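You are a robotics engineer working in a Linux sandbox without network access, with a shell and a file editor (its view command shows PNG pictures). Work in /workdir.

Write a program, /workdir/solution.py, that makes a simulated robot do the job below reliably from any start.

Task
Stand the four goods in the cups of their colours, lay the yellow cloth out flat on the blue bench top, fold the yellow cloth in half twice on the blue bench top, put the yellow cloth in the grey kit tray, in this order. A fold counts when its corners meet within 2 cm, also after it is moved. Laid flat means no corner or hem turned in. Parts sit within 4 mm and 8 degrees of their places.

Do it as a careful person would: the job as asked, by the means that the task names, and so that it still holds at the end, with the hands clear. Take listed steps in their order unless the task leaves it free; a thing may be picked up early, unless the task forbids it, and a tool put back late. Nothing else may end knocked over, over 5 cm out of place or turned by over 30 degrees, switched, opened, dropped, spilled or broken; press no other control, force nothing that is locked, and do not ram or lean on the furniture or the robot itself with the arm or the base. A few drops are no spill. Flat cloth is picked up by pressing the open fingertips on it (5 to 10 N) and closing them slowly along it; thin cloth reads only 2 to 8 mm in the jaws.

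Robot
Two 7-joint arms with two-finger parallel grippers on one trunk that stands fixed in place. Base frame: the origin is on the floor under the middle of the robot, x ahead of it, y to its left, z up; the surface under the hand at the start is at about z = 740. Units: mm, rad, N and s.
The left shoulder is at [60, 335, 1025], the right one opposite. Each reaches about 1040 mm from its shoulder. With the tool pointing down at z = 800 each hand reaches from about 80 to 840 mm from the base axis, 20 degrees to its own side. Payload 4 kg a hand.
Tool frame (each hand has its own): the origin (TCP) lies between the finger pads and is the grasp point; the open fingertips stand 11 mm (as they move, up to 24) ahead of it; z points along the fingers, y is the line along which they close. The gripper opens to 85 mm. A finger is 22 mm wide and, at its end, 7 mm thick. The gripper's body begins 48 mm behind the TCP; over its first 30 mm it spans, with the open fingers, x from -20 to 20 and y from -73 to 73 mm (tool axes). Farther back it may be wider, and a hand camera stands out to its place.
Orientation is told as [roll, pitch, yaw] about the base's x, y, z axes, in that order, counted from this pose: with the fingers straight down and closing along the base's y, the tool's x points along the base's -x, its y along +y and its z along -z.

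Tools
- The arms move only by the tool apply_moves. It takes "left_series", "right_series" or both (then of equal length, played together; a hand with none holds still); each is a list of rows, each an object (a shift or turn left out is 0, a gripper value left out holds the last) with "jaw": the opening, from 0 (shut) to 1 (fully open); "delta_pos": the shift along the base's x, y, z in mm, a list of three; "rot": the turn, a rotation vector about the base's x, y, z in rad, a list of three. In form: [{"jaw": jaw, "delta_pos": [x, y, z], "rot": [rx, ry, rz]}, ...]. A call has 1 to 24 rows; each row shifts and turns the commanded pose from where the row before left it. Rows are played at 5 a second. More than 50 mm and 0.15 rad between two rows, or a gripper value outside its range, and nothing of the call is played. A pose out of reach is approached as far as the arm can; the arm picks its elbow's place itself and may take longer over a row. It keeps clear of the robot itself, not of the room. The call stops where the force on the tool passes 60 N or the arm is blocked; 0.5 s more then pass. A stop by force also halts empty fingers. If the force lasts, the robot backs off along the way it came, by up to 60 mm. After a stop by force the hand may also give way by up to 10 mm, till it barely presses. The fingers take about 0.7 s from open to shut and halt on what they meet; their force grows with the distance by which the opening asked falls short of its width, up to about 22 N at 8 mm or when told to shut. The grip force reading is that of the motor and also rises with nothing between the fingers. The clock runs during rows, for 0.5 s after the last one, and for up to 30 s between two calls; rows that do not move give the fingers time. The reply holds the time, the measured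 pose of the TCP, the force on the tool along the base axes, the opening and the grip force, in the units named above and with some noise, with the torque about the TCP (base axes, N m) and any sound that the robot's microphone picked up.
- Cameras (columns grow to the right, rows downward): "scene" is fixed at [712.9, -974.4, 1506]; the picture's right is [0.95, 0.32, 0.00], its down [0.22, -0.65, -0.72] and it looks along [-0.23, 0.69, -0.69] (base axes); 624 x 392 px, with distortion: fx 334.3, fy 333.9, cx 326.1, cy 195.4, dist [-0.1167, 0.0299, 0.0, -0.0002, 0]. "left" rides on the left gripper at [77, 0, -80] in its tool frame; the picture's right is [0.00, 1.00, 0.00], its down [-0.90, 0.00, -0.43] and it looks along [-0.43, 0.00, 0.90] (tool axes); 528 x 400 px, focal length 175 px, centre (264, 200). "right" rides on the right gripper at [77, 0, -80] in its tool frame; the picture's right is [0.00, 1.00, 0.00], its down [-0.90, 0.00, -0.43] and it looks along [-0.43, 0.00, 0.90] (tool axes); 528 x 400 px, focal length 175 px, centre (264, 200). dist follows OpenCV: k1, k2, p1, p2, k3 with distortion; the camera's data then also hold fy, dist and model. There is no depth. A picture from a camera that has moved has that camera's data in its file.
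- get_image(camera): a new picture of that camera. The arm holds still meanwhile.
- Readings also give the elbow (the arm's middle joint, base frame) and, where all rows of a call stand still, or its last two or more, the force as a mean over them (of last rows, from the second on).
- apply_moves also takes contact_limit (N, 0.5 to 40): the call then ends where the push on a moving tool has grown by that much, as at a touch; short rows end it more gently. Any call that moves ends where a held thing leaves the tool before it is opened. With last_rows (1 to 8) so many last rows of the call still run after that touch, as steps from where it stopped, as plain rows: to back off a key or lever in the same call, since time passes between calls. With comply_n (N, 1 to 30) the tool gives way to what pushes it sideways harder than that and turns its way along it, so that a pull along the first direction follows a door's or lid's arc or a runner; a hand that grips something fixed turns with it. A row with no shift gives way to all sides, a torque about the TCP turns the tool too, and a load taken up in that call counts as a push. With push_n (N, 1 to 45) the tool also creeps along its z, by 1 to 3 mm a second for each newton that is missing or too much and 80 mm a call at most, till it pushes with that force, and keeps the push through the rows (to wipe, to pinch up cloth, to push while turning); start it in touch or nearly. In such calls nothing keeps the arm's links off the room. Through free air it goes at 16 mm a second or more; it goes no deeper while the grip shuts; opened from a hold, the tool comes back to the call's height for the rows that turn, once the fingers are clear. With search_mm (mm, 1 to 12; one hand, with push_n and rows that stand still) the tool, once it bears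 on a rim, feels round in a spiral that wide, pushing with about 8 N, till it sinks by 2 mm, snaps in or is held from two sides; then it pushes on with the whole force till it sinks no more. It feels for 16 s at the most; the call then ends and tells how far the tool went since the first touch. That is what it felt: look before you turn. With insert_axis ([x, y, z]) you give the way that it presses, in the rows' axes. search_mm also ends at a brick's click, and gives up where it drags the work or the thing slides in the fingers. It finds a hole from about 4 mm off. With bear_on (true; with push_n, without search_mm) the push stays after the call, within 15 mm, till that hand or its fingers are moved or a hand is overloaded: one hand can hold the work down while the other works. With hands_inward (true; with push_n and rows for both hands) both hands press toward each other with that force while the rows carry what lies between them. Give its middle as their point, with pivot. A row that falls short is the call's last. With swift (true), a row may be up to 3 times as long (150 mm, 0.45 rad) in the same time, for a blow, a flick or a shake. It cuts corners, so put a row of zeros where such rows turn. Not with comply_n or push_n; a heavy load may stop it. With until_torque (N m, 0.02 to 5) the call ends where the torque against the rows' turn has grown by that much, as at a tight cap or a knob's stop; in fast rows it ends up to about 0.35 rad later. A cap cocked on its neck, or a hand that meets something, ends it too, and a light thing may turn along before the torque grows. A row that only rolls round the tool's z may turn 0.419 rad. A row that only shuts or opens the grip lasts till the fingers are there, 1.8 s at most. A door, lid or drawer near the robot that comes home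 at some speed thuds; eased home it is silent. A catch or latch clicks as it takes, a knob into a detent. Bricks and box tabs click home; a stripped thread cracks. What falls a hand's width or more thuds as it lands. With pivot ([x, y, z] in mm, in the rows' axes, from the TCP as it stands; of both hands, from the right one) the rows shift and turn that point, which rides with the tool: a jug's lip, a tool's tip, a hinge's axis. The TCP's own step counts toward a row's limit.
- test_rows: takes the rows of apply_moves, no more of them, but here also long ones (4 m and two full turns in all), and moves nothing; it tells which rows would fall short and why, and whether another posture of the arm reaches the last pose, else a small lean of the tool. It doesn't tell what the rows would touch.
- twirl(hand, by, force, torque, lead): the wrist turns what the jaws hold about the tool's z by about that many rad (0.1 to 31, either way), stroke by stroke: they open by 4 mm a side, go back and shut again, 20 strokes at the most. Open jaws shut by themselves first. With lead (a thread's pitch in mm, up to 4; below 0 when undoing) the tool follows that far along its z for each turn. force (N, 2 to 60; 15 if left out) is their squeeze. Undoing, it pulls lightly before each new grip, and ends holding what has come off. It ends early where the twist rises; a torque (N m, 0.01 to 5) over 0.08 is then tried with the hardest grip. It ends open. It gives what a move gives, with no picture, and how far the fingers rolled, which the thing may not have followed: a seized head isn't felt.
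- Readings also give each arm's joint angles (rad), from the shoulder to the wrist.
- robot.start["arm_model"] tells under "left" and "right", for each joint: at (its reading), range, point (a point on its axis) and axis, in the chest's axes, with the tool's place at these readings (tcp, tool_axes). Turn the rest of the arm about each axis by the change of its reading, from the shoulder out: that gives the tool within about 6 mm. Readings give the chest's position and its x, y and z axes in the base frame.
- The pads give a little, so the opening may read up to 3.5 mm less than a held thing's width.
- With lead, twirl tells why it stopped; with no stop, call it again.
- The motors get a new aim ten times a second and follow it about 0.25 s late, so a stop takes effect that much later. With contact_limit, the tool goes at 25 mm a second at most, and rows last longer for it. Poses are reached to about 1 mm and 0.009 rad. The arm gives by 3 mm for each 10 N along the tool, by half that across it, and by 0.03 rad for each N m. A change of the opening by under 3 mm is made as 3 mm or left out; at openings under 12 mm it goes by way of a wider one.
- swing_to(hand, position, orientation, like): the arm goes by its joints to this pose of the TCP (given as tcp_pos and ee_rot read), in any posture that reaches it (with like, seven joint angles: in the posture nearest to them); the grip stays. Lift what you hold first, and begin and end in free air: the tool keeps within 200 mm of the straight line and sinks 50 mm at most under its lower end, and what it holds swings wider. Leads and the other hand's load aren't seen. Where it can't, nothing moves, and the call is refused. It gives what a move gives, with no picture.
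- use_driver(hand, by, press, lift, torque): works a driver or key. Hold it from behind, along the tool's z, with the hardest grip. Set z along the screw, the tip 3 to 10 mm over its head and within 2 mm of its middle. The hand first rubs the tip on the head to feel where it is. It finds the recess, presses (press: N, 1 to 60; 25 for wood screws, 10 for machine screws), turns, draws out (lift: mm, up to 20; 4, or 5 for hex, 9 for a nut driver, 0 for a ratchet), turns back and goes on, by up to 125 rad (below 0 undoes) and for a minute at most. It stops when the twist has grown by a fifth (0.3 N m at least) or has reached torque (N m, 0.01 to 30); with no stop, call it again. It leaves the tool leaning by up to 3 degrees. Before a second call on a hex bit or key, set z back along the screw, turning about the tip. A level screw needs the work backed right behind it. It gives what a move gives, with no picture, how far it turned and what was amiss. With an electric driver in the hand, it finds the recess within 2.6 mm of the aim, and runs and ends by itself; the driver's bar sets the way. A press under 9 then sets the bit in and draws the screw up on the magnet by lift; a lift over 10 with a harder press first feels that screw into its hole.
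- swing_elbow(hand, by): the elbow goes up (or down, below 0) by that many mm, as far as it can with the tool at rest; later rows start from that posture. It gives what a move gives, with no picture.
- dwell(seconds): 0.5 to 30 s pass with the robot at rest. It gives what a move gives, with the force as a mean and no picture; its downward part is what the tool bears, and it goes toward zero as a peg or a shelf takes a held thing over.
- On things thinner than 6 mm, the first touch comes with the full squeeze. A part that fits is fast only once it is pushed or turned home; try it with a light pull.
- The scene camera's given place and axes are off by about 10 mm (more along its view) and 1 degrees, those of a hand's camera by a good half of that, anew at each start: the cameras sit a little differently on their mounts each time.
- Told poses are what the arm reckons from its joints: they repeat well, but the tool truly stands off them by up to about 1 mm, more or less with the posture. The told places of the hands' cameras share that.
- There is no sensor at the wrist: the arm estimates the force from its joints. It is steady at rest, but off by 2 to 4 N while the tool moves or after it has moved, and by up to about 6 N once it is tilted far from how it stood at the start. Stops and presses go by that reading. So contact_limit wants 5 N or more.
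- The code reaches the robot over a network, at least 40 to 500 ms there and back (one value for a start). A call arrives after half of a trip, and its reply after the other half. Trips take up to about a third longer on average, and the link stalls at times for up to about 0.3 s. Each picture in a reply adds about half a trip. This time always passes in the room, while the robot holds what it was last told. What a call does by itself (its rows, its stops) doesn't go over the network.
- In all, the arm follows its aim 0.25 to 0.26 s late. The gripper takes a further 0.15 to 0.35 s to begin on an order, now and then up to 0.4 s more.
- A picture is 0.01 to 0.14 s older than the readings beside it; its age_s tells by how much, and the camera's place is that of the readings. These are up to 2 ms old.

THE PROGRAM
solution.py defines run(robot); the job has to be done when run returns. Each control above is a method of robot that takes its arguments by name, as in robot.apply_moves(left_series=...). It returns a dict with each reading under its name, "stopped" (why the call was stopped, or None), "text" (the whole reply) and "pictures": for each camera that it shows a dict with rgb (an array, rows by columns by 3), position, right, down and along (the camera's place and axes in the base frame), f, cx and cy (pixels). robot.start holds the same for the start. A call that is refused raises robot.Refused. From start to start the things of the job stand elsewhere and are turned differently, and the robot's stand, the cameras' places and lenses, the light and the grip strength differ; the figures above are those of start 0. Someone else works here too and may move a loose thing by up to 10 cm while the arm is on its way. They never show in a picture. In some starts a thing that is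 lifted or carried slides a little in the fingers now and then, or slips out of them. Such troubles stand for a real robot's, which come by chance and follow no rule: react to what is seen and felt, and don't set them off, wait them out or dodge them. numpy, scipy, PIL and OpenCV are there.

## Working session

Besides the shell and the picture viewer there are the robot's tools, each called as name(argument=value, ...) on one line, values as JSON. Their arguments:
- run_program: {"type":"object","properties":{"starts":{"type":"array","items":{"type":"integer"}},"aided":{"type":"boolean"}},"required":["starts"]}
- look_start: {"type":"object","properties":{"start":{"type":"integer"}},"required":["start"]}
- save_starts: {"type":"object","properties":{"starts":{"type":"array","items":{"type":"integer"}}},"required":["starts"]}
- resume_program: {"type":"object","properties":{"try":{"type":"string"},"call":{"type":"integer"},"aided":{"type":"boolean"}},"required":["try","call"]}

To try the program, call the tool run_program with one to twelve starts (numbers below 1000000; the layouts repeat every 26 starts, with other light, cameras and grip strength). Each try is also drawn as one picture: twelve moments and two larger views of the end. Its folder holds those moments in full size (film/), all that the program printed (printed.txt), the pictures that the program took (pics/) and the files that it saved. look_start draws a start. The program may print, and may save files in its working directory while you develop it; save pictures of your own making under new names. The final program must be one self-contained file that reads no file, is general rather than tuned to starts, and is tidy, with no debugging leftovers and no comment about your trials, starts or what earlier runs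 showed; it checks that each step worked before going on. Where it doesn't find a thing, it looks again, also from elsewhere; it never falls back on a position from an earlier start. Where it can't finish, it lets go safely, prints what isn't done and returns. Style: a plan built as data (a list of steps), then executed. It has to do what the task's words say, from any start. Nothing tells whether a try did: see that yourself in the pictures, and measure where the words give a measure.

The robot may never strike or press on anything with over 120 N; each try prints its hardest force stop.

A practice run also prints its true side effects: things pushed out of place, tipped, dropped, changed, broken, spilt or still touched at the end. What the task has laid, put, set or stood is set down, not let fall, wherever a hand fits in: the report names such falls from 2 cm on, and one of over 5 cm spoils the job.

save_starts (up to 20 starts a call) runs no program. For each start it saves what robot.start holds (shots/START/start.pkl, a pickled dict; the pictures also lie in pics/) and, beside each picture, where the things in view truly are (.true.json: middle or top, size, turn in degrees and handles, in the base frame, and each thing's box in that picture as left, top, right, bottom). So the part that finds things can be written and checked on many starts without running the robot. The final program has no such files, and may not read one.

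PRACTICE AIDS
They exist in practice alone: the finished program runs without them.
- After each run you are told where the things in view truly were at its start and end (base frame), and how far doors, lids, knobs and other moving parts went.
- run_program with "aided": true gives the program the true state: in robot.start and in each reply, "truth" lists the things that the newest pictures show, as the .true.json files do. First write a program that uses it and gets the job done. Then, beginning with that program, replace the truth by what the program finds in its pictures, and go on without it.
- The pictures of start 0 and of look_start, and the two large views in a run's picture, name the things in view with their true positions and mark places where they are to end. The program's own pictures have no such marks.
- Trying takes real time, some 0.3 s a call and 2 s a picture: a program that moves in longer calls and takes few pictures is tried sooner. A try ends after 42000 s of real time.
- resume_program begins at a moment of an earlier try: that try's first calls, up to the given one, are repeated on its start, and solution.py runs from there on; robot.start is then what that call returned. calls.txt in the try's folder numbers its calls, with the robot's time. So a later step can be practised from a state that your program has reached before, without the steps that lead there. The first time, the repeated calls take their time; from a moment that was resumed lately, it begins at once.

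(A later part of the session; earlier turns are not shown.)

```bash
cd /workdir && ls -la . src exp dev && wc -l src/*.py
```

```text
.:
total 148
drwxr-xr-x 11 agent agent  4096 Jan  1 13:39 .
drwxr-xr-x 22 root  root   4096 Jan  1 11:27 ..
drwxr-xr-x  2 agent agent  4096 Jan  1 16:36 __pycache__
drwxr-xr-x  2 agent agent  4096 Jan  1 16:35 dev
drwxr-xr-x  2 agent agent  4096 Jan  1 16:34 exp
drwxr-xr-x  2 agent agent  4096 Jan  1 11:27 pics
drwxr-xr-x 61 agent agent  4096 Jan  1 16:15 runs
drwxr-xr-x 28 agent agent  4096 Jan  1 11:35 shots
-rw-r--r--  1 agent agent 96168 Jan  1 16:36 solution.py
drwxr-xr-x  2 agent agent  4096 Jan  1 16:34 src
drwxr-xr-x  3 agent agent  4096 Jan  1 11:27 start0
drwxr-xr-x  2 agent agent  4096 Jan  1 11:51 view

dev:
total 132
drwxr-xr-x  2 agent agent 4096 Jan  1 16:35 .
drwxr-xr-x 11 agent agent 4096 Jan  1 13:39 ..
-rw-r--r--  1 agent agent 2063 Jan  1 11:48 base0.py
-rwxr-xr-x  1 agent agent  197 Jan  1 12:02 build.sh
-rw-r--r--  1 agent agent 1351 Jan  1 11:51 cal0.py
-rw-r--r--  1 agent agent 3398 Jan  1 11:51 cal1.py
-rw-r--r--  1 agent agent 2037 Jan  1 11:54 col0.py
-rw-r--r--  1 agent agent  762 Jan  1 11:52 e_pic.pkl
-rw-r--r--  1 agent agent  762 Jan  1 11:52 e_tcp.pkl
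-rw-r--r--  1 agent agent 1589 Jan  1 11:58 fix005.pkl
-rw-r--r--  1 agent agent 2202 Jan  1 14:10 hook.py
-rw-r--r--  1 agent agent 3671 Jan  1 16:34 lib.py
-rw-r--r--  1 agent agent   13 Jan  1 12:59 lim.py
-rw-r--r--  1 agent agent 1703 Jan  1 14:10 mkstate.py
-rw-r--r--  1 agent agent 3543 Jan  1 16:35 mock.py
-rw-r--r--  1 agent agent  402 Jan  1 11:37 mont.py
-rw-r--r--  1 agent agent 1464 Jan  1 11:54 prof0.py
-rw-r--r--  1 agent agent  431 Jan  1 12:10 show.py
-rw-r--r--  1 agent agent  339 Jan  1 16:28 side.py
-rwxr-xr-x  1 agent agent  217 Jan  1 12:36 sum.sh
-rw-r--r--  1 agent agent  827 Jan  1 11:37 summ.py
-rw-r--r--  1 agent agent  910 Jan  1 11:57 t_cal.py
-rw-r--r--  1 agent agent  964 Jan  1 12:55 t_hover.py
-rw-r--r--  1 agent agent  581 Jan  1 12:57 t_loc.py
-rw-r--r--  1 agent agent  502 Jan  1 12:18 t_match.py
-rw-r--r--  1 agent agent  914 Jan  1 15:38 t_out.py
-rw-r--r--  1 agent agent 1032 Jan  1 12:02 t_plan.py
-rw-r--r--  1 agent agent 1287 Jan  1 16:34 t_policy.py
-rw-r--r--  1 agent agent 1156 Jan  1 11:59 t_prof.py
-rw-r--r--  1 agent agent  862 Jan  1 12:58 t_seat.py
-rw-r--r--  1 agent agent  919 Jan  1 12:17 t_slide.py
-rw-r--r--  1 agent agent  652 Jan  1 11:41 tile.py
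-rw-r--r--  1 agent agent  779 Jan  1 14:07 tops.py

exp:
total 56
drwxr-xr-x  2 agent agent 4096 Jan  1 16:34 .
drwxr-xr-x 11 agent agent 4096 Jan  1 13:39 ..
-rw-r--r--  1 agent agent 5791 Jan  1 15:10 base.py
-rw-r--r--  1 agent agent  938 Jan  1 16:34 dbg.py
-rw-r--r--  1 agent agent 2933 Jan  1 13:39 e1.py
-rw-r--r--  1 agent agent 1477 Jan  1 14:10 m1.py
-rw-r--r--  1 agent agent  980 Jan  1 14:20 m2.py
-rw-r--r--  1 agent agent 2407 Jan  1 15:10 m3.py
-rw-r--r--  1 agent agent 1524 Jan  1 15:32 m4.py
-rw-r--r--  1 agent agent 1309 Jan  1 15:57 m5.py
-rw-r--r--  1 agent agent 1657 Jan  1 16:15 m6.py
-rw-r--r--  1 agent agent 1755 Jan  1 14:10 state.py
-rw-r--r--  1 agent agent 1615 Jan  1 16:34 v1.py

src:
total 136
drwxr-xr-x  2 agent agent  4096 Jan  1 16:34 .
drwxr-xr-x 11 agent agent  4096 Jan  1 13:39 ..
-rw-r--r--  1 agent agent  1558 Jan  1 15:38 10_head.py
-rw-r--r--  1 agent agent  7395 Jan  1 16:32 20_arms.py
-rw-r--r--  1 agent agent  6067 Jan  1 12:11 30_views.py
-rw-r--r--  1 agent agent 10005 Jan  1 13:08 40_scene.py
-rw-r--r--  1 agent agent  8293 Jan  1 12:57 45_goods_seen.py
-rw-r--r--  1 agent agent  8442 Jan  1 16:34 50_job.py
-rw-r--r--  1 agent agent  4787 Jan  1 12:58 60_goods.py
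-rw-r--r--  1 agent agent  9172 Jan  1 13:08 62_goods_plan.py
-rw-r--r--  1 agent agent  8724 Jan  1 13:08 64_goods_move.py
-rw-r--r--  1 agent agent  4769 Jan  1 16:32 70_cloth_seen.py
-rw-r--r--  1 agent agent 10691 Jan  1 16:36 72_cloth_hands.py
-rw-r--r--  1 agent agent  5149 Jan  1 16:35 74_spread.py
-rw-r--r--  1 agent agent  5616 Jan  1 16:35 76_fold.py
-rw-r--r--  1 agent agent   711 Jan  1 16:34 90_plan.py
   65 src/10_head.py
  152 src/20_arms.py
  124 src/30_views.py
  186 src/40_scene.py
  168 src/45_goods_seen.py
  171 src/50_job.py
  103 src/60_goods.py
  158 src/62_goods_plan.py
  184 src/64_goods_move.py
   98 src/70_cloth_seen.py
  194 src/72_cloth_hands.py
  105 src/74_spread.py
  102 src/76_fold.py
   22 src/90_plan.py
 1832 total
```

```bash
cd /workdir && cat src/10_head.py src/20_arms.py src/30_views.py
```

```text
"""Stand four goods in their cups, spread a cloth, fold it twice and lay it in the tray.

Lengths are in mm and angles in rad, in the robot's base frame unless said otherwise.
The job is the list PLAN at the end of this file; run() works through it.
"""
import contextlib
import itertools
from collections import namedtuple
from functools import cached_property

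import cv2
import numpy as np
from scipy.ndimage import gaussian_filter1d, map_coordinates, minimum_filter1d
from scipy.optimize import least_squares
from scipy.spatial.transform import Rotation

HANDS = ("left", "right")
SIDE = {"left": 1.0, "right": -1.0}
UP = np.array([0.0, 0.0, 1.0])
BENCH_Z = 740.0


class Trouble(Exception):
    """A step cannot go on as planned."""


def note(*words):
    """Tell how the job is going."""
    print(*words)


def norm(v):
    return float(np.linalg.norm(v))


def unit(v):
    v = np.asarray(v, float)
    return v / max(norm(v), 1e-9)


def wrap(angle):
    return (angle + np.pi) % (2 * np.pi) - np.pi


def heading(v):
    return float(np.arctan2(v[1], v[0]))


def along(angle):
    return np.array([np.cos(angle), np.sin(angle)])


def across(v):
    """A level vector turned a quarter turn to the left."""
    return np.array([-v[1], v[0]])


def at(xy, z):
    """Level coordinates (one point or many) raised to a height."""
    xy = np.asarray(xy, float)[..., :2]
    return np.concatenate([xy, np.broadcast_to(np.asarray(z, float)[..., None], xy.shape[:-1] + (1,))], -1)


def turn(rotvec):
    return Rotation.from_rotvec(rotvec).as_matrix()
# ---------------------------------------------------------------- arms

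FINGERS_DOWN = np.diag([-1.0, 1.0, -1.0])
JAW_MAX = 85.0
UPPER_ARM, FOREARM, WRIST_TO_TCP = 421.0, 314.0, 309.5
SHOULDER = {hand: np.array([60.0, 335.0 * SIDE[hand], 1025.0]) for hand in HANDS}

Pose = namedtuple("Pose", "pos rot jaw", defaults=(None, None, None))
Posture = namedtuple("Posture", "elbow wrist span bend roll")


def fingertip(opening):
    """How far the fingertips stand ahead of the TCP; they swing forward as they shut."""
    return np.sqrt(57.5 ** 2 - (opening / 2 - 5.5) ** 2) - 33.0


def tool(yaw, pitch=0.0, lean=(0.0, 0.0)):
    """Tool axes: pitched about the closing line, turned by yaw, then leant so that the fingers
    point toward the level vector lean, by its length."""
    return turn([lean[1], -lean[0], 0.0]) @ turn(UP * yaw) @ turn([0.0, pitch, 0.0]) @ FINGERS_DOWN


def yaw_of(rot):
    return heading(rot[:, 1]) - np.pi / 2


def posture(hand, pos, rot):
    """Roughly how the arm stands at a pose, with the elbow up."""
    wrist = pos - WRIST_TO_TCP * rot[:, 2] - SHOULDER[hand]
    span = min(norm(wrist), UPPER_ARM + FOREARM - 1.0)
    out = unit(wrist)
    ahead = (span ** 2 + UPPER_ARM ** 2 - FOREARM ** 2) / (2 * span)
    elbow = ahead * out + np.sqrt(max(UPPER_ARM ** 2 - ahead ** 2, 0.0)) * unit(UP - out * out[2])
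    forearm = unit(span * out - elbow)
    hinge = unit(np.cross(forearm, rot[:, 2]))
    roll = np.arctan2(-SIDE[hand] * hinge @ rot[:, 0], -hinge @ rot[:, 1])
    bend = np.arccos(np.clip(forearm @ rot[:, 2], -1, 1))
    return Posture(SHOULDER[hand] + elbow, SHOULDER[hand] + wrist, norm(wrist), float(bend), float(roll))


def ease(hand, pos, rot):
    """How far a pose lies inside the arm's comfortable range, in mm (below 0: outside it)."""
    _, _, span, bend, roll = posture(hand, pos, rot)
    return min(722.0 - span, span - 275.0, 200 * (1.92 - bend), 200 * (bend - 0.3), 200 * (2.95 - abs(roll)))


def arm_gap(poses):
    """Roughly the least distance between the two arms."""
    balls = []
    for hand, pose in poses.items():
        elbow, wrist = posture(hand, pose.pos, pose.rot)[:2]
        middles = np.r_[np.linspace(pose.pos - 60 * pose.rot[:, 2], wrist, 7), np.linspace(wrist, elbow, 8),
                        pose.pos + np.array([[75.0, 0, -87], [62, 0, -150]]) @ pose.rot.T]
        balls.append((middles, np.r_[[60] * 7, [50] * 8, 36, 45]))
    (a, radii_a), (b, radii_b) = balls
    return float((np.linalg.norm(a[:, None] - b, axis=2) - radii_a[:, None] - radii_b).min())


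def drawn_in(hand, pose):
    """The pose moved level toward the shoulder as far as the arm's length requires."""
    wrist = pose.pos - WRIST_TO_TCP * pose.rot[:, 2] - SHOULDER[hand]
    excess = norm(wrist[:2]) - np.sqrt(max(728.0 ** 2 - wrist[2] ** 2, 0.0))
    return pose._replace(pos=pose.pos - max(excess, 0.0) * unit(at(wrist, 0.0)))


class Arms:
    """Moves the hands along straight legs between absolute poses and keeps the latest readings."""

    def __init__(self, robot):
        self.robot = robot
        self.state = robot.start

    def pos(self, hand):
        return np.array(self.state[hand + "_tcp_pos"], float)

    def rot(self, hand):
        return Rotation.from_euler("xyz", self.state[hand + "_ee_rot"]).as_matrix() @ FINGERS_DOWN

    def opening(self, hand):
        return float(self.state[hand + "_gripper_width"])

    def tip(self, hand):
        return self.pos(hand) + self.rot(hand)[:, 2] * fingertip(self.opening(hand))

    def force(self, hand):
        return np.array(self.state.get(hand + "_mean force", self.state[hand + "_contact_force"]), float)

    def call(self, control, **arguments):
        try:
            self.state = getattr(self.robot, control)(**arguments)
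        except self.robot.Refused as refusal:
            raise Trouble(f"{control} was refused: {refusal}") from refusal
        return self.state

    @staticmethod
    def _turns(hand, start, goal, joint):
        """Split a change of orientation into a roll about the tool's axis, taken the way round that
        the last joint allows from its present angle, and a tilt."""
        tilt = np.cross(start.rot[:, 2], goal.rot[:, 2])
        tilt = unit(tilt) * np.arctan2(norm(tilt), start.rot[:, 2] @ goal.rot[:, 2])
        rest = start.rot.T @ turn(-tilt) @ goal.rot
        roll = np.arctan2(rest[1, 0], rest[0, 0])
        if abs(roll) > 0.7:
            change = posture(hand, goal.pos, goal.rot).roll - joint
            roll += 2 * np.pi * np.round((SIDE[hand] * change - roll) / (2 * np.pi))
        return roll, tilt

    def trace(self, legs):
        """The poses, row by row, of legs given as dicts: hand -> Pose, 'step' (mm a row), 'rows' (at least)."""
        hands = [hand for hand in HANDS if any(hand in leg for leg in legs)]
        path = {hand: [Pose(self.pos(hand), self.rot(hand))] for hand in hands}
        joints = {hand: self.state[hand + "_joint angles"][6] for hand in hands}
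        for leg in legs:
            count, changes = leg.get("rows", 1), {}
            for hand in hands:
                start, goal = path[hand][-1], leg.get(hand, Pose())
                goal = Pose(start.pos if goal.pos is None else np.asarray(goal.pos, float),
                            start.rot if goal.rot is None else goal.rot, goal.jaw)
                roll, tilt = self._turns(hand, start, goal, joints[hand])
                joints[hand] += SIDE[hand] * roll
                changes[hand] = start, goal, roll, tilt
                count = max(count, int(np.ceil(norm(goal.pos - start.pos) / leg.get("step", 48.0))),
                            int(np.ceil(np.hypot(roll, norm(tilt)) / 0.145)))
            for count in itertools.count(count):
                rows = {hand: [drawn_in(hand, Pose(start.pos + share * (goal.pos - start.pos),
                                                   turn(share * tilt) @ start.rot @ turn(UP * share * roll), goal.jaw))
                               for share in np.arange(1, count + 1) / count]
                        for hand, (start, goal, roll, tilt) in changes.items()}
                if all(norm(a.pos - b.pos) < 49.5 for h in hands for a, b in zip(path[h][-1:] + rows[h], rows[h])):
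                    break
            for hand in hands:
                path[hand] += rows[hand]
        return path

    def move(self, *legs, **options):
        """Play the legs. Returns why the robot stopped or fell short, or None."""
        series = {}
        for hand, poses in self.trace(legs).items():
            rows = series[hand + "_series"] = []
            for before, after in zip(poses, poses[1:]):
                rows.append({"delta_pos": (after.pos - before.pos).tolist(),
                             "rot": Rotation.from_matrix(after.rot @ before.rot.T).as_rotvec().tolist()})
                if after.jaw is not None:
                    rows[-1]["jaw"] = float(np.clip(after.jaw / JAW_MAX, 0.0, 1.0))
        total = len(next(iter(series.values())))
        size = int(np.ceil(total / np.ceil(total / 24)))
        for first in range(0, total, size):
            reply = self.call("apply_moves", **{k: v[first:first + size] for k, v in series.items()}, **options)
            short = [key for key in reply if "out of reach" in key]
            if reply["stopped"] or short:
                return reply["stopped"] or short[0]
        return None
# ---------------------------------------------------------------- pictures

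BENCH_COLOUR = np.array([88.0, 116.0, 142.0])
# Hue (degrees), half width of the hue band, least saturation.
HUES = {"red": (1, 12, 0.42), "orange": (24, 10, 0.45), "yellow": (52, 16, 0.3), "teal": (180, 15, 0.5),
        "blue": (210, 12, 0.24), "purple": (263, 24, 0.38)}


def sample(image, pixels):
    """Bilinear values of a picture or mask at (column, row) positions."""
    where = [pixels[..., 1], pixels[..., 0]]
    if image.ndim == 3:
        return np.stack([sample(image[..., k], pixels) for k in range(image.shape[2])], -1)
    return map_coordinates(image, where, order=1, mode="nearest", output=np.float32)


def disc(radius):
    return cv2.getStructuringElement(cv2.MORPH_ELLIPSE, (2 * radius + 1, 2 * radius + 1))


class Camera:
    """A hand's camera: its told mount, its colour balance and the correction found by calibration
    (shift and turn in its own axes, and the relative error of the focal length)."""

    def __init__(self, picture, tcp):
        self.mount = np.array([picture[k] for k in ("right", "down", "along")]) @ (picture["position"] - tcp)
        self.fix = np.zeros(7)
        self.gain = np.ones(3, np.float32)

    def balance(self, picture):
        """Scale the colours so that the bench top gets its usual blue."""
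        hsv = cv2.cvtColor(picture["rgb"].astype(np.float32) / 255, cv2.COLOR_RGB2HSV)
        bluish = (np.abs(hsv[..., 0] - 210) < 18) & (hsv[..., 1] > 0.17) & (hsv[..., 2] > 0.25)
        if bluish.sum() > 2000:
            bluish &= hsv[..., 1] > 0.75 * np.percentile(hsv[..., 1][bluish], 90)
            self.gain = (BENCH_COLOUR / np.median(picture["rgb"][bluish], 0)).astype(np.float32)


class View:
    """One picture of a hand's camera with the pose it was taken from."""

    def __init__(self, hand, camera, picture, tcp):
        self.hand, self.camera, self.tcp = hand, camera, np.array(tcp, float)
        self.told_axes = np.array([picture[k] for k in ("right", "down", "along")], float)
        self.told_focal, self.centre = picture["f"], np.array([picture["cx"], picture["cy"]], float)
        rgb = picture["rgb"]
        if np.any(picture.get("dist", 0)):
            lens = np.array([[picture["f"], 0, picture["cx"]], [0, picture["fy"], picture["cy"]], [0, 0, 1]])
            square = lens.copy()
            square[1, 1] = picture["f"]
            rgb = cv2.undistort(rgb, lens, np.asarray(picture["dist"], float), None, square)
        self.rgb = rgb.astype(np.float32) * camera.gain / 255
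        self.size = np.array(rgb.shape[1::-1])
        self._masks = {}

    def frame(self, fix=None):
        fix = self.camera.fix if fix is None else fix
        return (self.tcp + (self.camera.mount + fix[:3]) @ self.told_axes,
                turn(-fix[3:6]) @ self.told_axes, self.told_focal * (1 + fix[6]))

    @property
    def eye(self):
        return self.frame()[0]

    def project(self, points, fix=None):
        eye, axes, focal = self.frame(fix)
        local = (points - eye) @ axes.T
        return local[..., :2] / np.maximum(local[..., 2:], 1.0) * focal + self.centre

    def on_level(self, pixels, z, fix=None):
        """Where the rays through pixels meet the level z."""
        eye, axes, focal = self.frame(fix)
        rays = at((np.asarray(pixels, float) - self.centre) / focal, 1.0) @ axes
        return eye[:2] + rays[..., :2] * ((z - eye[2]) / np.minimum(rays[..., 2], -0.02))[..., None]

    def inside(self, pixels, border=2):
        return np.all((pixels >= border) & (pixels <= self.size - 1 - border), -1)

    @cached_property
    def hsv(self):
        return cv2.cvtColor(cv2.GaussianBlur(self.rgb, (0, 0), 0.7), cv2.COLOR_RGB2HSV)

    def mask(self, colour):
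        if colour not in self._masks:
            hue, width, least = HUES[colour]
            h, s, v = cv2.split(self.hsv)
            self._masks[colour] = ((np.abs((h - hue + 180) % 360 - 180) < width) & (s > least)
                                   & (v > (0.2 if colour == "blue" else 0.12))).astype(np.uint8)
        return self._masks[colour]

    @cached_property
    def backdrop(self):
        """Mask of greys that are neither as dark as the fingers nor as light as a label."""
        _, s, v = cv2.split(self.hsv)
        return ((s < 0.3) & (v > 0.14) & (v < 0.5)).astype(np.uint8)

    def fill(self, points, grow=0):
        """Mask of the convex hull of points in space."""
        image = np.zeros(self.size[::-1], np.uint8)
        pixels = np.clip(self.project(points.reshape(-1, 3)), -4000, 4000)
        cv2.fillConvexPoly(image, cv2.convexHull(np.round(pixels * 8).astype(np.int32)), 1, shift=3)
        return cv2.dilate(image, disc(grow)) if grow else image

    def outline(self, mask):
        """Points on the border of a mask, moved to where the colour is half way between both sides,
        and their outward normals."""
        contours = cv2.findContours(mask, cv2.RETR_EXTERNAL, cv2.CHAIN_APPROX_NONE)[0]
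        points = np.concatenate([c[:, 0] for c in contours if len(c) > 8] + [np.zeros((0, 2))]).astype(float)
        points = points[self.inside(points, 5)]
        soft = cv2.GaussianBlur(mask.astype(np.float32), (0, 0), 1.5)
        normals = -np.stack([sample(cv2.Sobel(soft, cv2.CV_32F, *k), points) for k in ((1, 0), (0, 1))], 1)
        normals /= np.linalg.norm(normals, axis=1, keepdims=True) + 1e-6
        steps = np.linspace(-2.5, 3.5, 13)
        colours = sample(self.rgb, points[:, None] + steps[:, None] * normals[:, None])
        colours -= colours.mean(2, keepdims=True)
        contrast = colours[:, :2].mean(1) - colours[:, -2:].mean(1)
        share = np.einsum("nsk,nk->ns", colours - colours[:, -2:].mean(1, keepdims=True), contrast)
        share = np.clip(share / ((contrast ** 2).sum(1, keepdims=True) + 1e-6), 0, 1)
        return points + normals * (steps[0] - 0.25 + 0.5 * share.sum(1))[:, None], normals


def circle(count):
    angles = np.arange(count) * 2 * np.pi / count
    return np.stack([np.cos(angles), np.sin(angles)], 1)
```

```bash
cd /workdir && cat src/40_scene.py src/50_job.py
```

```text
# ---------------------------------------------------------------- bench, tray and calibration

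TRAY_HALF = np.array([143.0, 108.0])     # along and across the tray
TRAY_FLOOR_Z, TRAY_RIM_Z, CUP_RIM_Z = BENCH_Z + 4, BENCH_Z + 30, BENCH_Z + 24
CUP_ROW, CLOTH_BAY = 106.0, -36.0        # along the tray, from its middle
# Place across the tray and radius of the middle of the rim.
CUPS = {"purple": (-81.1, 16.7), "red": (-24.1, 23.7), "orange": (28.9, 14.7), "teal": (78.9, 19.75)}


class Tray(namedtuple("Tray", "x y yaw")):
    def point(self, ahead, left):
        return np.array([self.x, self.y]) + ahead * along(self.yaw) + left * across(along(self.yaw))

    def local(self, points):
        return (np.asarray(points)[..., :2] - [self.x, self.y]) @ np.array([along(self.yaw), across(along(self.yaw))]).T

    def distance(self, points):
        """Level distance to the tray's outer wall, below 0 inside it."""
        over = np.abs(self.local(points)) - TRAY_HALF
        return np.linalg.norm(np.maximum(over, 0), axis=-1) + np.minimum(over.max(-1), 0)

    def cup(self, colour):
        return self.point(CUP_ROW, CUPS[colour][0])


class Bench(namedtuple("Bench", "near far right left")):
    def margins(self, points):
        """Distances to the four edges, above 0 on the bench."""
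        x, y = np.asarray(points)[..., 0], np.asarray(points)[..., 1]
        return np.stack([x - self.near, self.far - x, y - self.right, self.left - y], -1)


def spot_cups(view):
    """Search a whole picture for the row of cups. Returns the rough tray and the pixel of each cup seen."""
    cell, half = 2.0, 230
    origin = view.eye[:2] - cell * half
    grid = origin + cell * np.stack(np.meshgrid(*[np.arange(2 * half)] * 2), -1)
    pixels = view.project(at(grid, CUP_RIM_Z)).astype(np.float32)
    peaks = {}
    for colour, (_, radius) in CUPS.items():
        top = cv2.remap(view.mask(colour) * view.hsv[..., 2] ** 2, pixels, None, cv2.INTER_LINEAR)
        distance = cell * np.hypot(*np.mgrid[-15:16, -15:16])
        rim, hole = np.exp(-0.5 * ((distance - radius) / 2.0) ** 2), distance < 0.6 * radius
        match = cv2.filter2D(top, -1, (rim / rim.sum() - 0.7 * hole / hole.sum()).astype(np.float32))
        rows, columns = np.nonzero((match == cv2.dilate(match, disc(6))) & (match > 0.015))
        order = np.argsort(-match[rows, columns])[:5]
        peaks[colour] = [(grid[r, c], match[r, c]) for r, c in zip(rows[order], columns[order])]
    best, best_score = None, 0.0
    for first, second in itertools.combinations(CUPS, 2):
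        for (a, _), (b, _) in itertools.product(peaks[first], peaks[second]):
            step = (b - a) / (CUPS[second][0] - CUPS[first][0])
            if abs(norm(step) - 1) > 0.13:
                continue
            seen = {colour: (place, match) for colour in CUPS for place, match in peaks[colour]
                    if norm(a + step * (CUPS[colour][0] - CUPS[first][0]) - place) < 7}
            score = sum(np.sqrt(match) for _, match in seen.values())
            if len(seen) >= 3 and score > best_score:
                ahead = -across(unit(step))
                middle = a - step * CUPS[first][0] - CUP_ROW * ahead
                best_score = score
                best = Tray(*middle, heading(ahead)), {c: view.project(at(p, CUP_RIM_Z)) for c, (p, _) in seen.items()}
    return best


def rim_points(view, tray, reach, hidden=0):
    """Pixels on the bright rims of the cups within reach of where they are expected, as (colour, pixels)."""
    steps = np.linspace(-reach, reach, 41)
    found = []
    for colour, (_, radius) in CUPS.items():
        pixels = view.project(at(tray.cup(colour) + circle(48)[:, None] * (radius + steps)[:, None], CUP_RIM_Z))
        bright = sample(view.rgb.max(2), pixels)
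        coloured = sample(view.mask(colour) & (hidden == 0), pixels) > 0.5
        points = []
        for ray, values, ours in zip(pixels, bright, coloured):
            peak = np.argmax(values * ours)
            dim = np.flatnonzero(values < 0.75 * values[peak])
            if ours[peak] and values[peak] > 0.3 and view.inside(ray).all() and len(dim) and dim[0] < peak < dim[-1]:
                span = slice(dim[dim < peak][-1], dim[dim > peak][0])
                points.append(np.average(ray[span], 0, np.maximum(values[span] - 0.75 * values[peak], 0)))
        if len(points) >= 8:
            found.append((colour, np.array(points)))
    return found


def rim_errors(view, tray, rims, fix=None):
    errors = [np.linalg.norm(view.on_level(pixels, CUP_RIM_Z, fix) - tray.cup(colour), axis=1) - CUPS[colour][1]
              for colour, pixels in rims]
    return np.concatenate(errors + [np.zeros(0)])


def refit_tray(view, tray, hidden=0):
    """The tray as a calibrated picture shows it near the given place, or None if its cups are not there.
    The mask hidden covers what stands in front of the cups."""
    fitted = tray
    for reach in (7.0, 4.5):
        rims = rim_points(view, fitted, reach, hidden)
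        prior = np.array(fitted)
        fitted = Tray(*least_squares(lambda p: np.r_[rim_errors(view, Tray(*p), rims), (p - prior) * [0.1, 0.1, 20]], prior,
                                     loss="cauchy", f_scale=0.4, x_scale=[1, 1, 0.01], max_nfev=15).x)
    # A short piece of rim is too little for a new fit, but can confirm the old one.
    for candidate, tolerance, least in ((fitted, 0.9, 22), (tray, 1.6, 12)):
        good = np.abs(rim_errors(view, candidate, rims)) < tolerance
        if good.sum() >= least and good.mean() > 0.6:
            return candidate
    return None


def match_tray(view, tray):
    """Search a picture for the outline of the tray, which has been shifted from the given place."""
    cell, half = 3.0, 125
    offsets = cell * np.stack(np.meshgrid(*[np.arange(-half, half + 1)] * 2), -1)
    pixels = view.project(at(offsets + tray[:2], TRAY_RIM_Z - 4)).astype(np.float32)
    blue, grey = (cv2.remap(mask.astype(np.float32), pixels, None, cv2.INTER_LINEAR)
                  for mask in (view.mask("blue"), view.backdrop))
    best = (0.0, tray)
    for yaw in tray.yaw + np.arange(-0.8, 0.81, 0.025):
        distance = Tray(0.0, 0.0, yaw).distance(offsets[55:-55, 55:-55])
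        outside, inside = (distance > 0) & (distance < 18), (distance < 0) & (distance > -18)
        band = (outside / outside.sum() - inside / inside.sum()).astype(np.float32)
        score = cv2.filter2D(blue - 0.5 * grey, -1, band, borderType=cv2.BORDER_CONSTANT)[75:-75, 75:-75]
        peak = np.unravel_index(score.argmax(), score.shape)
        best = max(best, (score.max(), Tray(*(tray[:2] + offsets[75:-75, 75:-75][peak]), yaw)))
    return best[1] if best[0] > 0.35 else None


def bench_edge_points(view):
    """Pixels on the outer edges of the blue top."""
    blue = cv2.morphologyEx(view.mask("blue"), cv2.MORPH_OPEN, disc(2))
    count, labels, stats, _ = cv2.connectedComponentsWithStats(blue)
    large = np.flatnonzero(stats[1:, cv2.CC_STAT_AREA] > 1500) + 1
    if not len(large):
        return np.zeros((0, 2))
    blue = np.isin(labels, large).astype(np.uint8)
    hull = np.zeros_like(blue)
    cv2.fillConvexPoly(hull, cv2.convexHull(cv2.findNonZero(blue)), 1)
    points, normals = view.outline(blue)
    beyond = points + 4 * normals
    keep = (sample(hull, beyond) < 0.1) & (sample(view.hsv[..., 2], beyond) > 0.27)
    keep &= sample(view.hsv[..., 1], beyond) < 0.4
    return points[keep][::3]


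def rough_bench(views):
    points = np.concatenate([view.on_level(bench_edge_points(view), BENCH_Z) for view in views])
    if len(points) < 30:
        raise Trouble("the bench top was not found")
    low, high = np.percentile(points, [2, 98], axis=0)
    return Bench(low[0], high[0], low[1], high[1])


def calibrate(views, cameras):
    """Fit both cameras' corrections, the bench and the tray to pictures from several poses."""
    bench = rough_bench(views)
    edges = [bench_edge_points(view) for view in views]
    spotted = [spot_cups(view) if view.hand == "right" else None for view in views]
    if not any(spotted):
        raise Trouble("the cups were not found")
    tray = [found[0] for found in spotted if found][-1]
    # Pictures from before a shift of the tray say nothing about its present place.
    spotted = [found if found and norm(found[0].cup("red") - tray.cup("red")) < 30 else None for found in spotted]
    spread = np.array([8, 8, 15, 0.015, 0.015, 0.015, 0.004])
    params = np.r_[cameras["left"].fix, cameras["right"].fix, bench, tray]

    def errors(p, rims):
        fixes, tray = {"left": p[:7], "right": p[7:14]}, Tray(*p[18:])
        parts = [p[:7] / spread, p[7:14] / spread]
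        for view, edge, side, found, rim in zip(views, edges, sides, spotted, rims):
            fix = fixes[view.hand]
            points = view.on_level(edge, BENCH_Z, fix)
            pixel = np.linalg.norm(at(points, BENCH_Z) - view.tcp, axis=1) / 130 + 0.6
            parts.append(0.5 * Bench(*p[14:18]).margins(points)[np.arange(len(edge)), side] / pixel)
            if rim is not None:
                parts.append(rim_errors(view, tray, rim, fix))
            elif found:
                parts += [view.on_level(pixel, CUP_RIM_Z, fix) - tray.cup(c) for c, pixel in found[1].items()]
        return np.concatenate(parts)

    for scale, reach in ((6.0, None), (1.5, None), (0.5, 6.0), (0.3, 4.5)):
        sides = [np.abs(bench.margins(view.on_level(edge, BENCH_Z))).argmin(1) for view, edge in zip(views, edges)]
        rims = [rim_points(view, tray, reach) if reach and found else None for view, found in zip(views, spotted)]
        fit = least_squares(errors, params, args=(rims,), loss="cauchy", f_scale=scale, max_nfev=12,
                            x_scale=np.r_[spread, spread, [5] * 6, 0.02])
        params = fit.x
        cameras["left"].fix, cameras["right"].fix = params[:7], params[7:14]
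        bench, tray = Bench(*params[14:18]), Tray(*params[18:])
    return bench, tray, float(np.mean(np.abs(fit.fun) < 1.0))
# ---------------------------------------------------------------- what the robot knows, and looking around

def hand_boxes(opening):
    """The hand as boxes in tool axes: their middles and half sizes."""
    tip, half = fingertip(opening), opening / 2
    spans = [((-20, 20), (-max(half + 31, 58), max(half + 31, 58)), (-78, -48)),    # body
             ((-42, 42), (-62, 62), (-105, -78)),
             ((-62, 46), (-46, 46), (-330, -105)),                                # wrist
             ((35, 108), (-16, 16), (-112, -62)),                                 # camera
             ((35, 95), (-48, 48), (-180, -120))]
    for s in (-1, 1):
        spans += [((-11, 11), sorted((s * half, s * (half + 9))), (tip - 22, tip)),
                  ((-13, 13), sorted((s * half, s * (half + 17))), (tip - 42, tip - 22)),
                  ((-20, 20), sorted((s * half, s * (half + 31))), (-48, tip - 42))]
    spans = np.array(spans, float)
    return spans.mean(2), (spans[..., 1] - spans[..., 0]) / 2


def hand_corners(pose):
    middles, halves = hand_boxes(pose.jaw)
    signs = np.array(list(itertools.product((-1, 1), repeat=3)))
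    return pose.pos + (middles[:, None] + halves[:, None] * signs).reshape(-1, 3) @ pose.rot.T


def hand_gap(pose, points, boxes=slice(None)):
    """The least distance from the hand to any of the points."""
    if not len(points):
        return 99.0
    middles, halves = hand_boxes(pose.jaw)
    over = np.abs(((points - pose.pos) @ pose.rot)[:, None] - middles[boxes]) - halves[boxes]
    return float((np.linalg.norm(np.maximum(over, 0), axis=2) + np.minimum(over.max(2), 0)).min())


TRAVEL_Z = BENCH_Z + 135  # fingertips at this height pass over every good


def above(pose, z=TRAVEL_Z):
    """The pose raised until the lowest part of the hand is at z."""
    return pose._replace(pos=pose.pos + UP * (z - hand_corners(pose)[:, 2].min()))


class Job:
    """The robot together with all that it has found out."""

    def __init__(self, robot):
        self.robot, self.arms = robot, Arms(robot)
        self.cameras, self.views = {}, []
        for hand in HANDS:
            picture = robot.start["pictures"][hand]
            self.cameras[hand] = Camera(picture, self.arms.pos(hand))
            self.cameras[hand].balance(picture)
            self.views.append(View(hand, self.cameras[hand], picture, self.arms.pos(hand)))
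        self.bench = self.tray = None
        self.goods, self.seated, self.lost = {}, set(), set()
        self.heap = np.zeros((0, 3))
        self.cloth = self.crease = None      # the cloth's outline, and the side of it that is its last fold
        self.cloth_place = np.array([500.0, 200.0])

    def look(self, hand):
        picture = self.robot.get_image(camera=hand)["pictures"][hand]
        self.views = self.views[-15:] + [View(hand, self.cameras[hand], picture, self.arms.pos(hand))]
        return self.views[-1]

    def pose(self, hand):
        return Pose(self.arms.pos(hand), self.arms.rot(hand), self.arms.opening(hand))

    def go(self, *legs, **options):
        """Move, and treat any stop as trouble."""
        stopped = self.arms.move(*legs, **options)
        if stopped:
            raise Trouble(stopped)

    def rise(self, hand):
        """A leg straight up to where the hand passes over all goods, if it is not there yet."""
        here = self.pose(hand)
        return {hand: Pose(at(here.pos, max(here.pos[2], above(here).pos[2])))}

    def travel(self, hand, goal):
        """Legs that take the empty hand over everything to a pose above the goods."""
        start = self.rise(hand)[hand].pos
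        path = self.arms.trace([{hand: Pose(start)}, {hand: goal}])[hand]
        lowest = min(hand_corners(pose._replace(jaw=goal.jaw))[:, 2].min() for pose in path if pose.pos[2] > start[2] - 1 or pose.jaw is not None)
        extra = UP * max(0.0, TRAVEL_Z - 5 - lowest)
        return [{hand: Pose(start + extra)}, {hand: goal._replace(pos=goal.pos + extra)}, {hand: goal}]

    def look_from(self, hand, pose):
        self.go(*self.travel(hand, pose), {})
        return self.look(hand)

    def wall_gap(self, pose):
        """The least distance from the hand to the walls behind and left of the bench."""
        return float(self.bench.margins(hand_corners(pose))[:, [1, 3]].min())

    def obstacles(self, without=None):
        """Points on the tray and on the goods."""
        ahead, left = (np.linspace(-half, half, int(half / 4)) for half in TRAY_HALF)
        rim = [self.tray.point(u, v) for u in ahead for v in left[[0, -1]]]
        rim += [self.tray.point(u, v) for u in (ahead[0], CUP_ROW - 35, ahead[-1]) for v in left]
        cups = [self.tray.cup(colour) + (radius + 2) * circle(16) for colour, (_, radius) in CUPS.items()]
        goods = [placing.cloud() for colour, placing in self.goods.items() if colour != without]
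        return np.concatenate([at(rim, TRAY_RIM_Z), at(np.concatenate(cups), CUP_RIM_Z)] + goods)

    def resting(self, hand):
        """A pose high up at the hand's own side, out of the other hand's way."""
        y = min(self.bench.left - 190, 340.0) if hand == "left" else -400.0
        return Pose(np.array([400.0, y, 1080.0]), tool(SIDE[hand] * 1.2), JAW_MAX)


def viewpoint(hand, xy, z, yaw, pitch=0.0):
    """A pose from which the hand's camera has xy well in view, drawn in until the arm reaches it."""
    rot = tool(yaw, pitch)
    pos = at(xy, z) + at(along(yaw), 0.0) * (77 - (z + 80 - BENCH_Z) * np.tan(0.36 - pitch))
    for _ in range(60):
        if ease(hand, pos, rot) > 0:
            break
        outward = unit(at(pos - SHOULDER[hand], 0.0))
        pos = pos + 10 * outward * (1 if norm((pos - SHOULDER[hand])[:2]) < 450 else -1)
    return Pose(pos, rot, JAW_MAX)


def facing(hand, xy, twist):
    """The yaw that points away from the hand's shoulder toward xy, twisted the way that its wrist turns."""
    return heading(xy - SHOULDER[hand][:2]) + SIDE[hand] * twist


def bench_tour(job, height=1020.0):
    """Pictures from above that together cover the bench."""
    bench = job.bench
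    for hand, y in (("right", bench.right + 250), ("right", bench.right + 500), ("left", bench.left - 280)):
        for x in (bench.near + 180, bench.far - 150):
            xy = np.array([x, y])
            other = HANDS[hand == "left"]
            job.go({hand: Pose(at(job.arms.pos(hand), max(job.arms.pos(hand)[2], TRAVEL_Z + 40)))},
                   {hand: viewpoint(hand, xy, height, facing(hand, xy, 0.5)), other: job.resting(other)}, {})
            yield job.look(hand)


def trace_heap(views, bench):
    """Points that are yellow in every picture that shows them."""
    grid = np.stack(np.meshgrid(np.arange(bench.near, bench.far, 12.0), np.arange(bench.right, bench.left, 12.0),
                                BENCH_Z + np.array([8.0, 30, 50, 70])), -1).reshape(-1, 3)
    yellow, bare = np.zeros(len(grid)), np.zeros(len(grid))
    for view in views:
        pixels = view.project(grid)
        yellow += view.inside(pixels) * sample(view.mask("yellow"), pixels)
        bare += view.inside(pixels) * sample(view.mask("blue"), pixels)
    return grid[(yellow > 1.5) & (bare < 0.5)]


def get_bearings(job):
    """Look at the cups and the bench's edges from several poses, and calibrate both cameras on them."""
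    job.bench = rough_bench(job.views)
    found = next(filter(None, map(spot_cups, itertools.chain(job.views[-1:], bench_tour(job)))), None)
    if not found:
        raise Trouble("the tray's cups were not found")
    job.tray = found[0]
    for _ in range(3):
        cups = job.tray.point(CUP_ROW, 0)
        end = np.array([(job.bench.near + job.bench.far) / 2 - 60, job.bench.left - 230])
        views = []
        for z, twist, pitch in ((1000, 0.25, 0.0), (880, 0.25, 0.25), (880, 1.6, 0.1), (880, 3.1, 0.1)):
            left = Pose(at([np.clip(end[0], 420, 600), min(end[1], 330)], z + 15), tool(twist + 0.4 * (twist < 3), 0.0), JAW_MAX)
            job.go({"right": viewpoint("right", cups, z, facing("right", cups, twist), pitch), "left": left}, {})
            views += [job.look(hand) for hand in HANDS]
        job.bench, job.tray, agreement = calibrate(views, job.cameras)
        if agreement > 0.85:
            job.heap = trace_heap(views, job.bench)
            if len(job.heap):
                job.cloth_place = job.heap[:, :2].mean(0)
            return
    raise Trouble("the cameras could not be calibrated")
```

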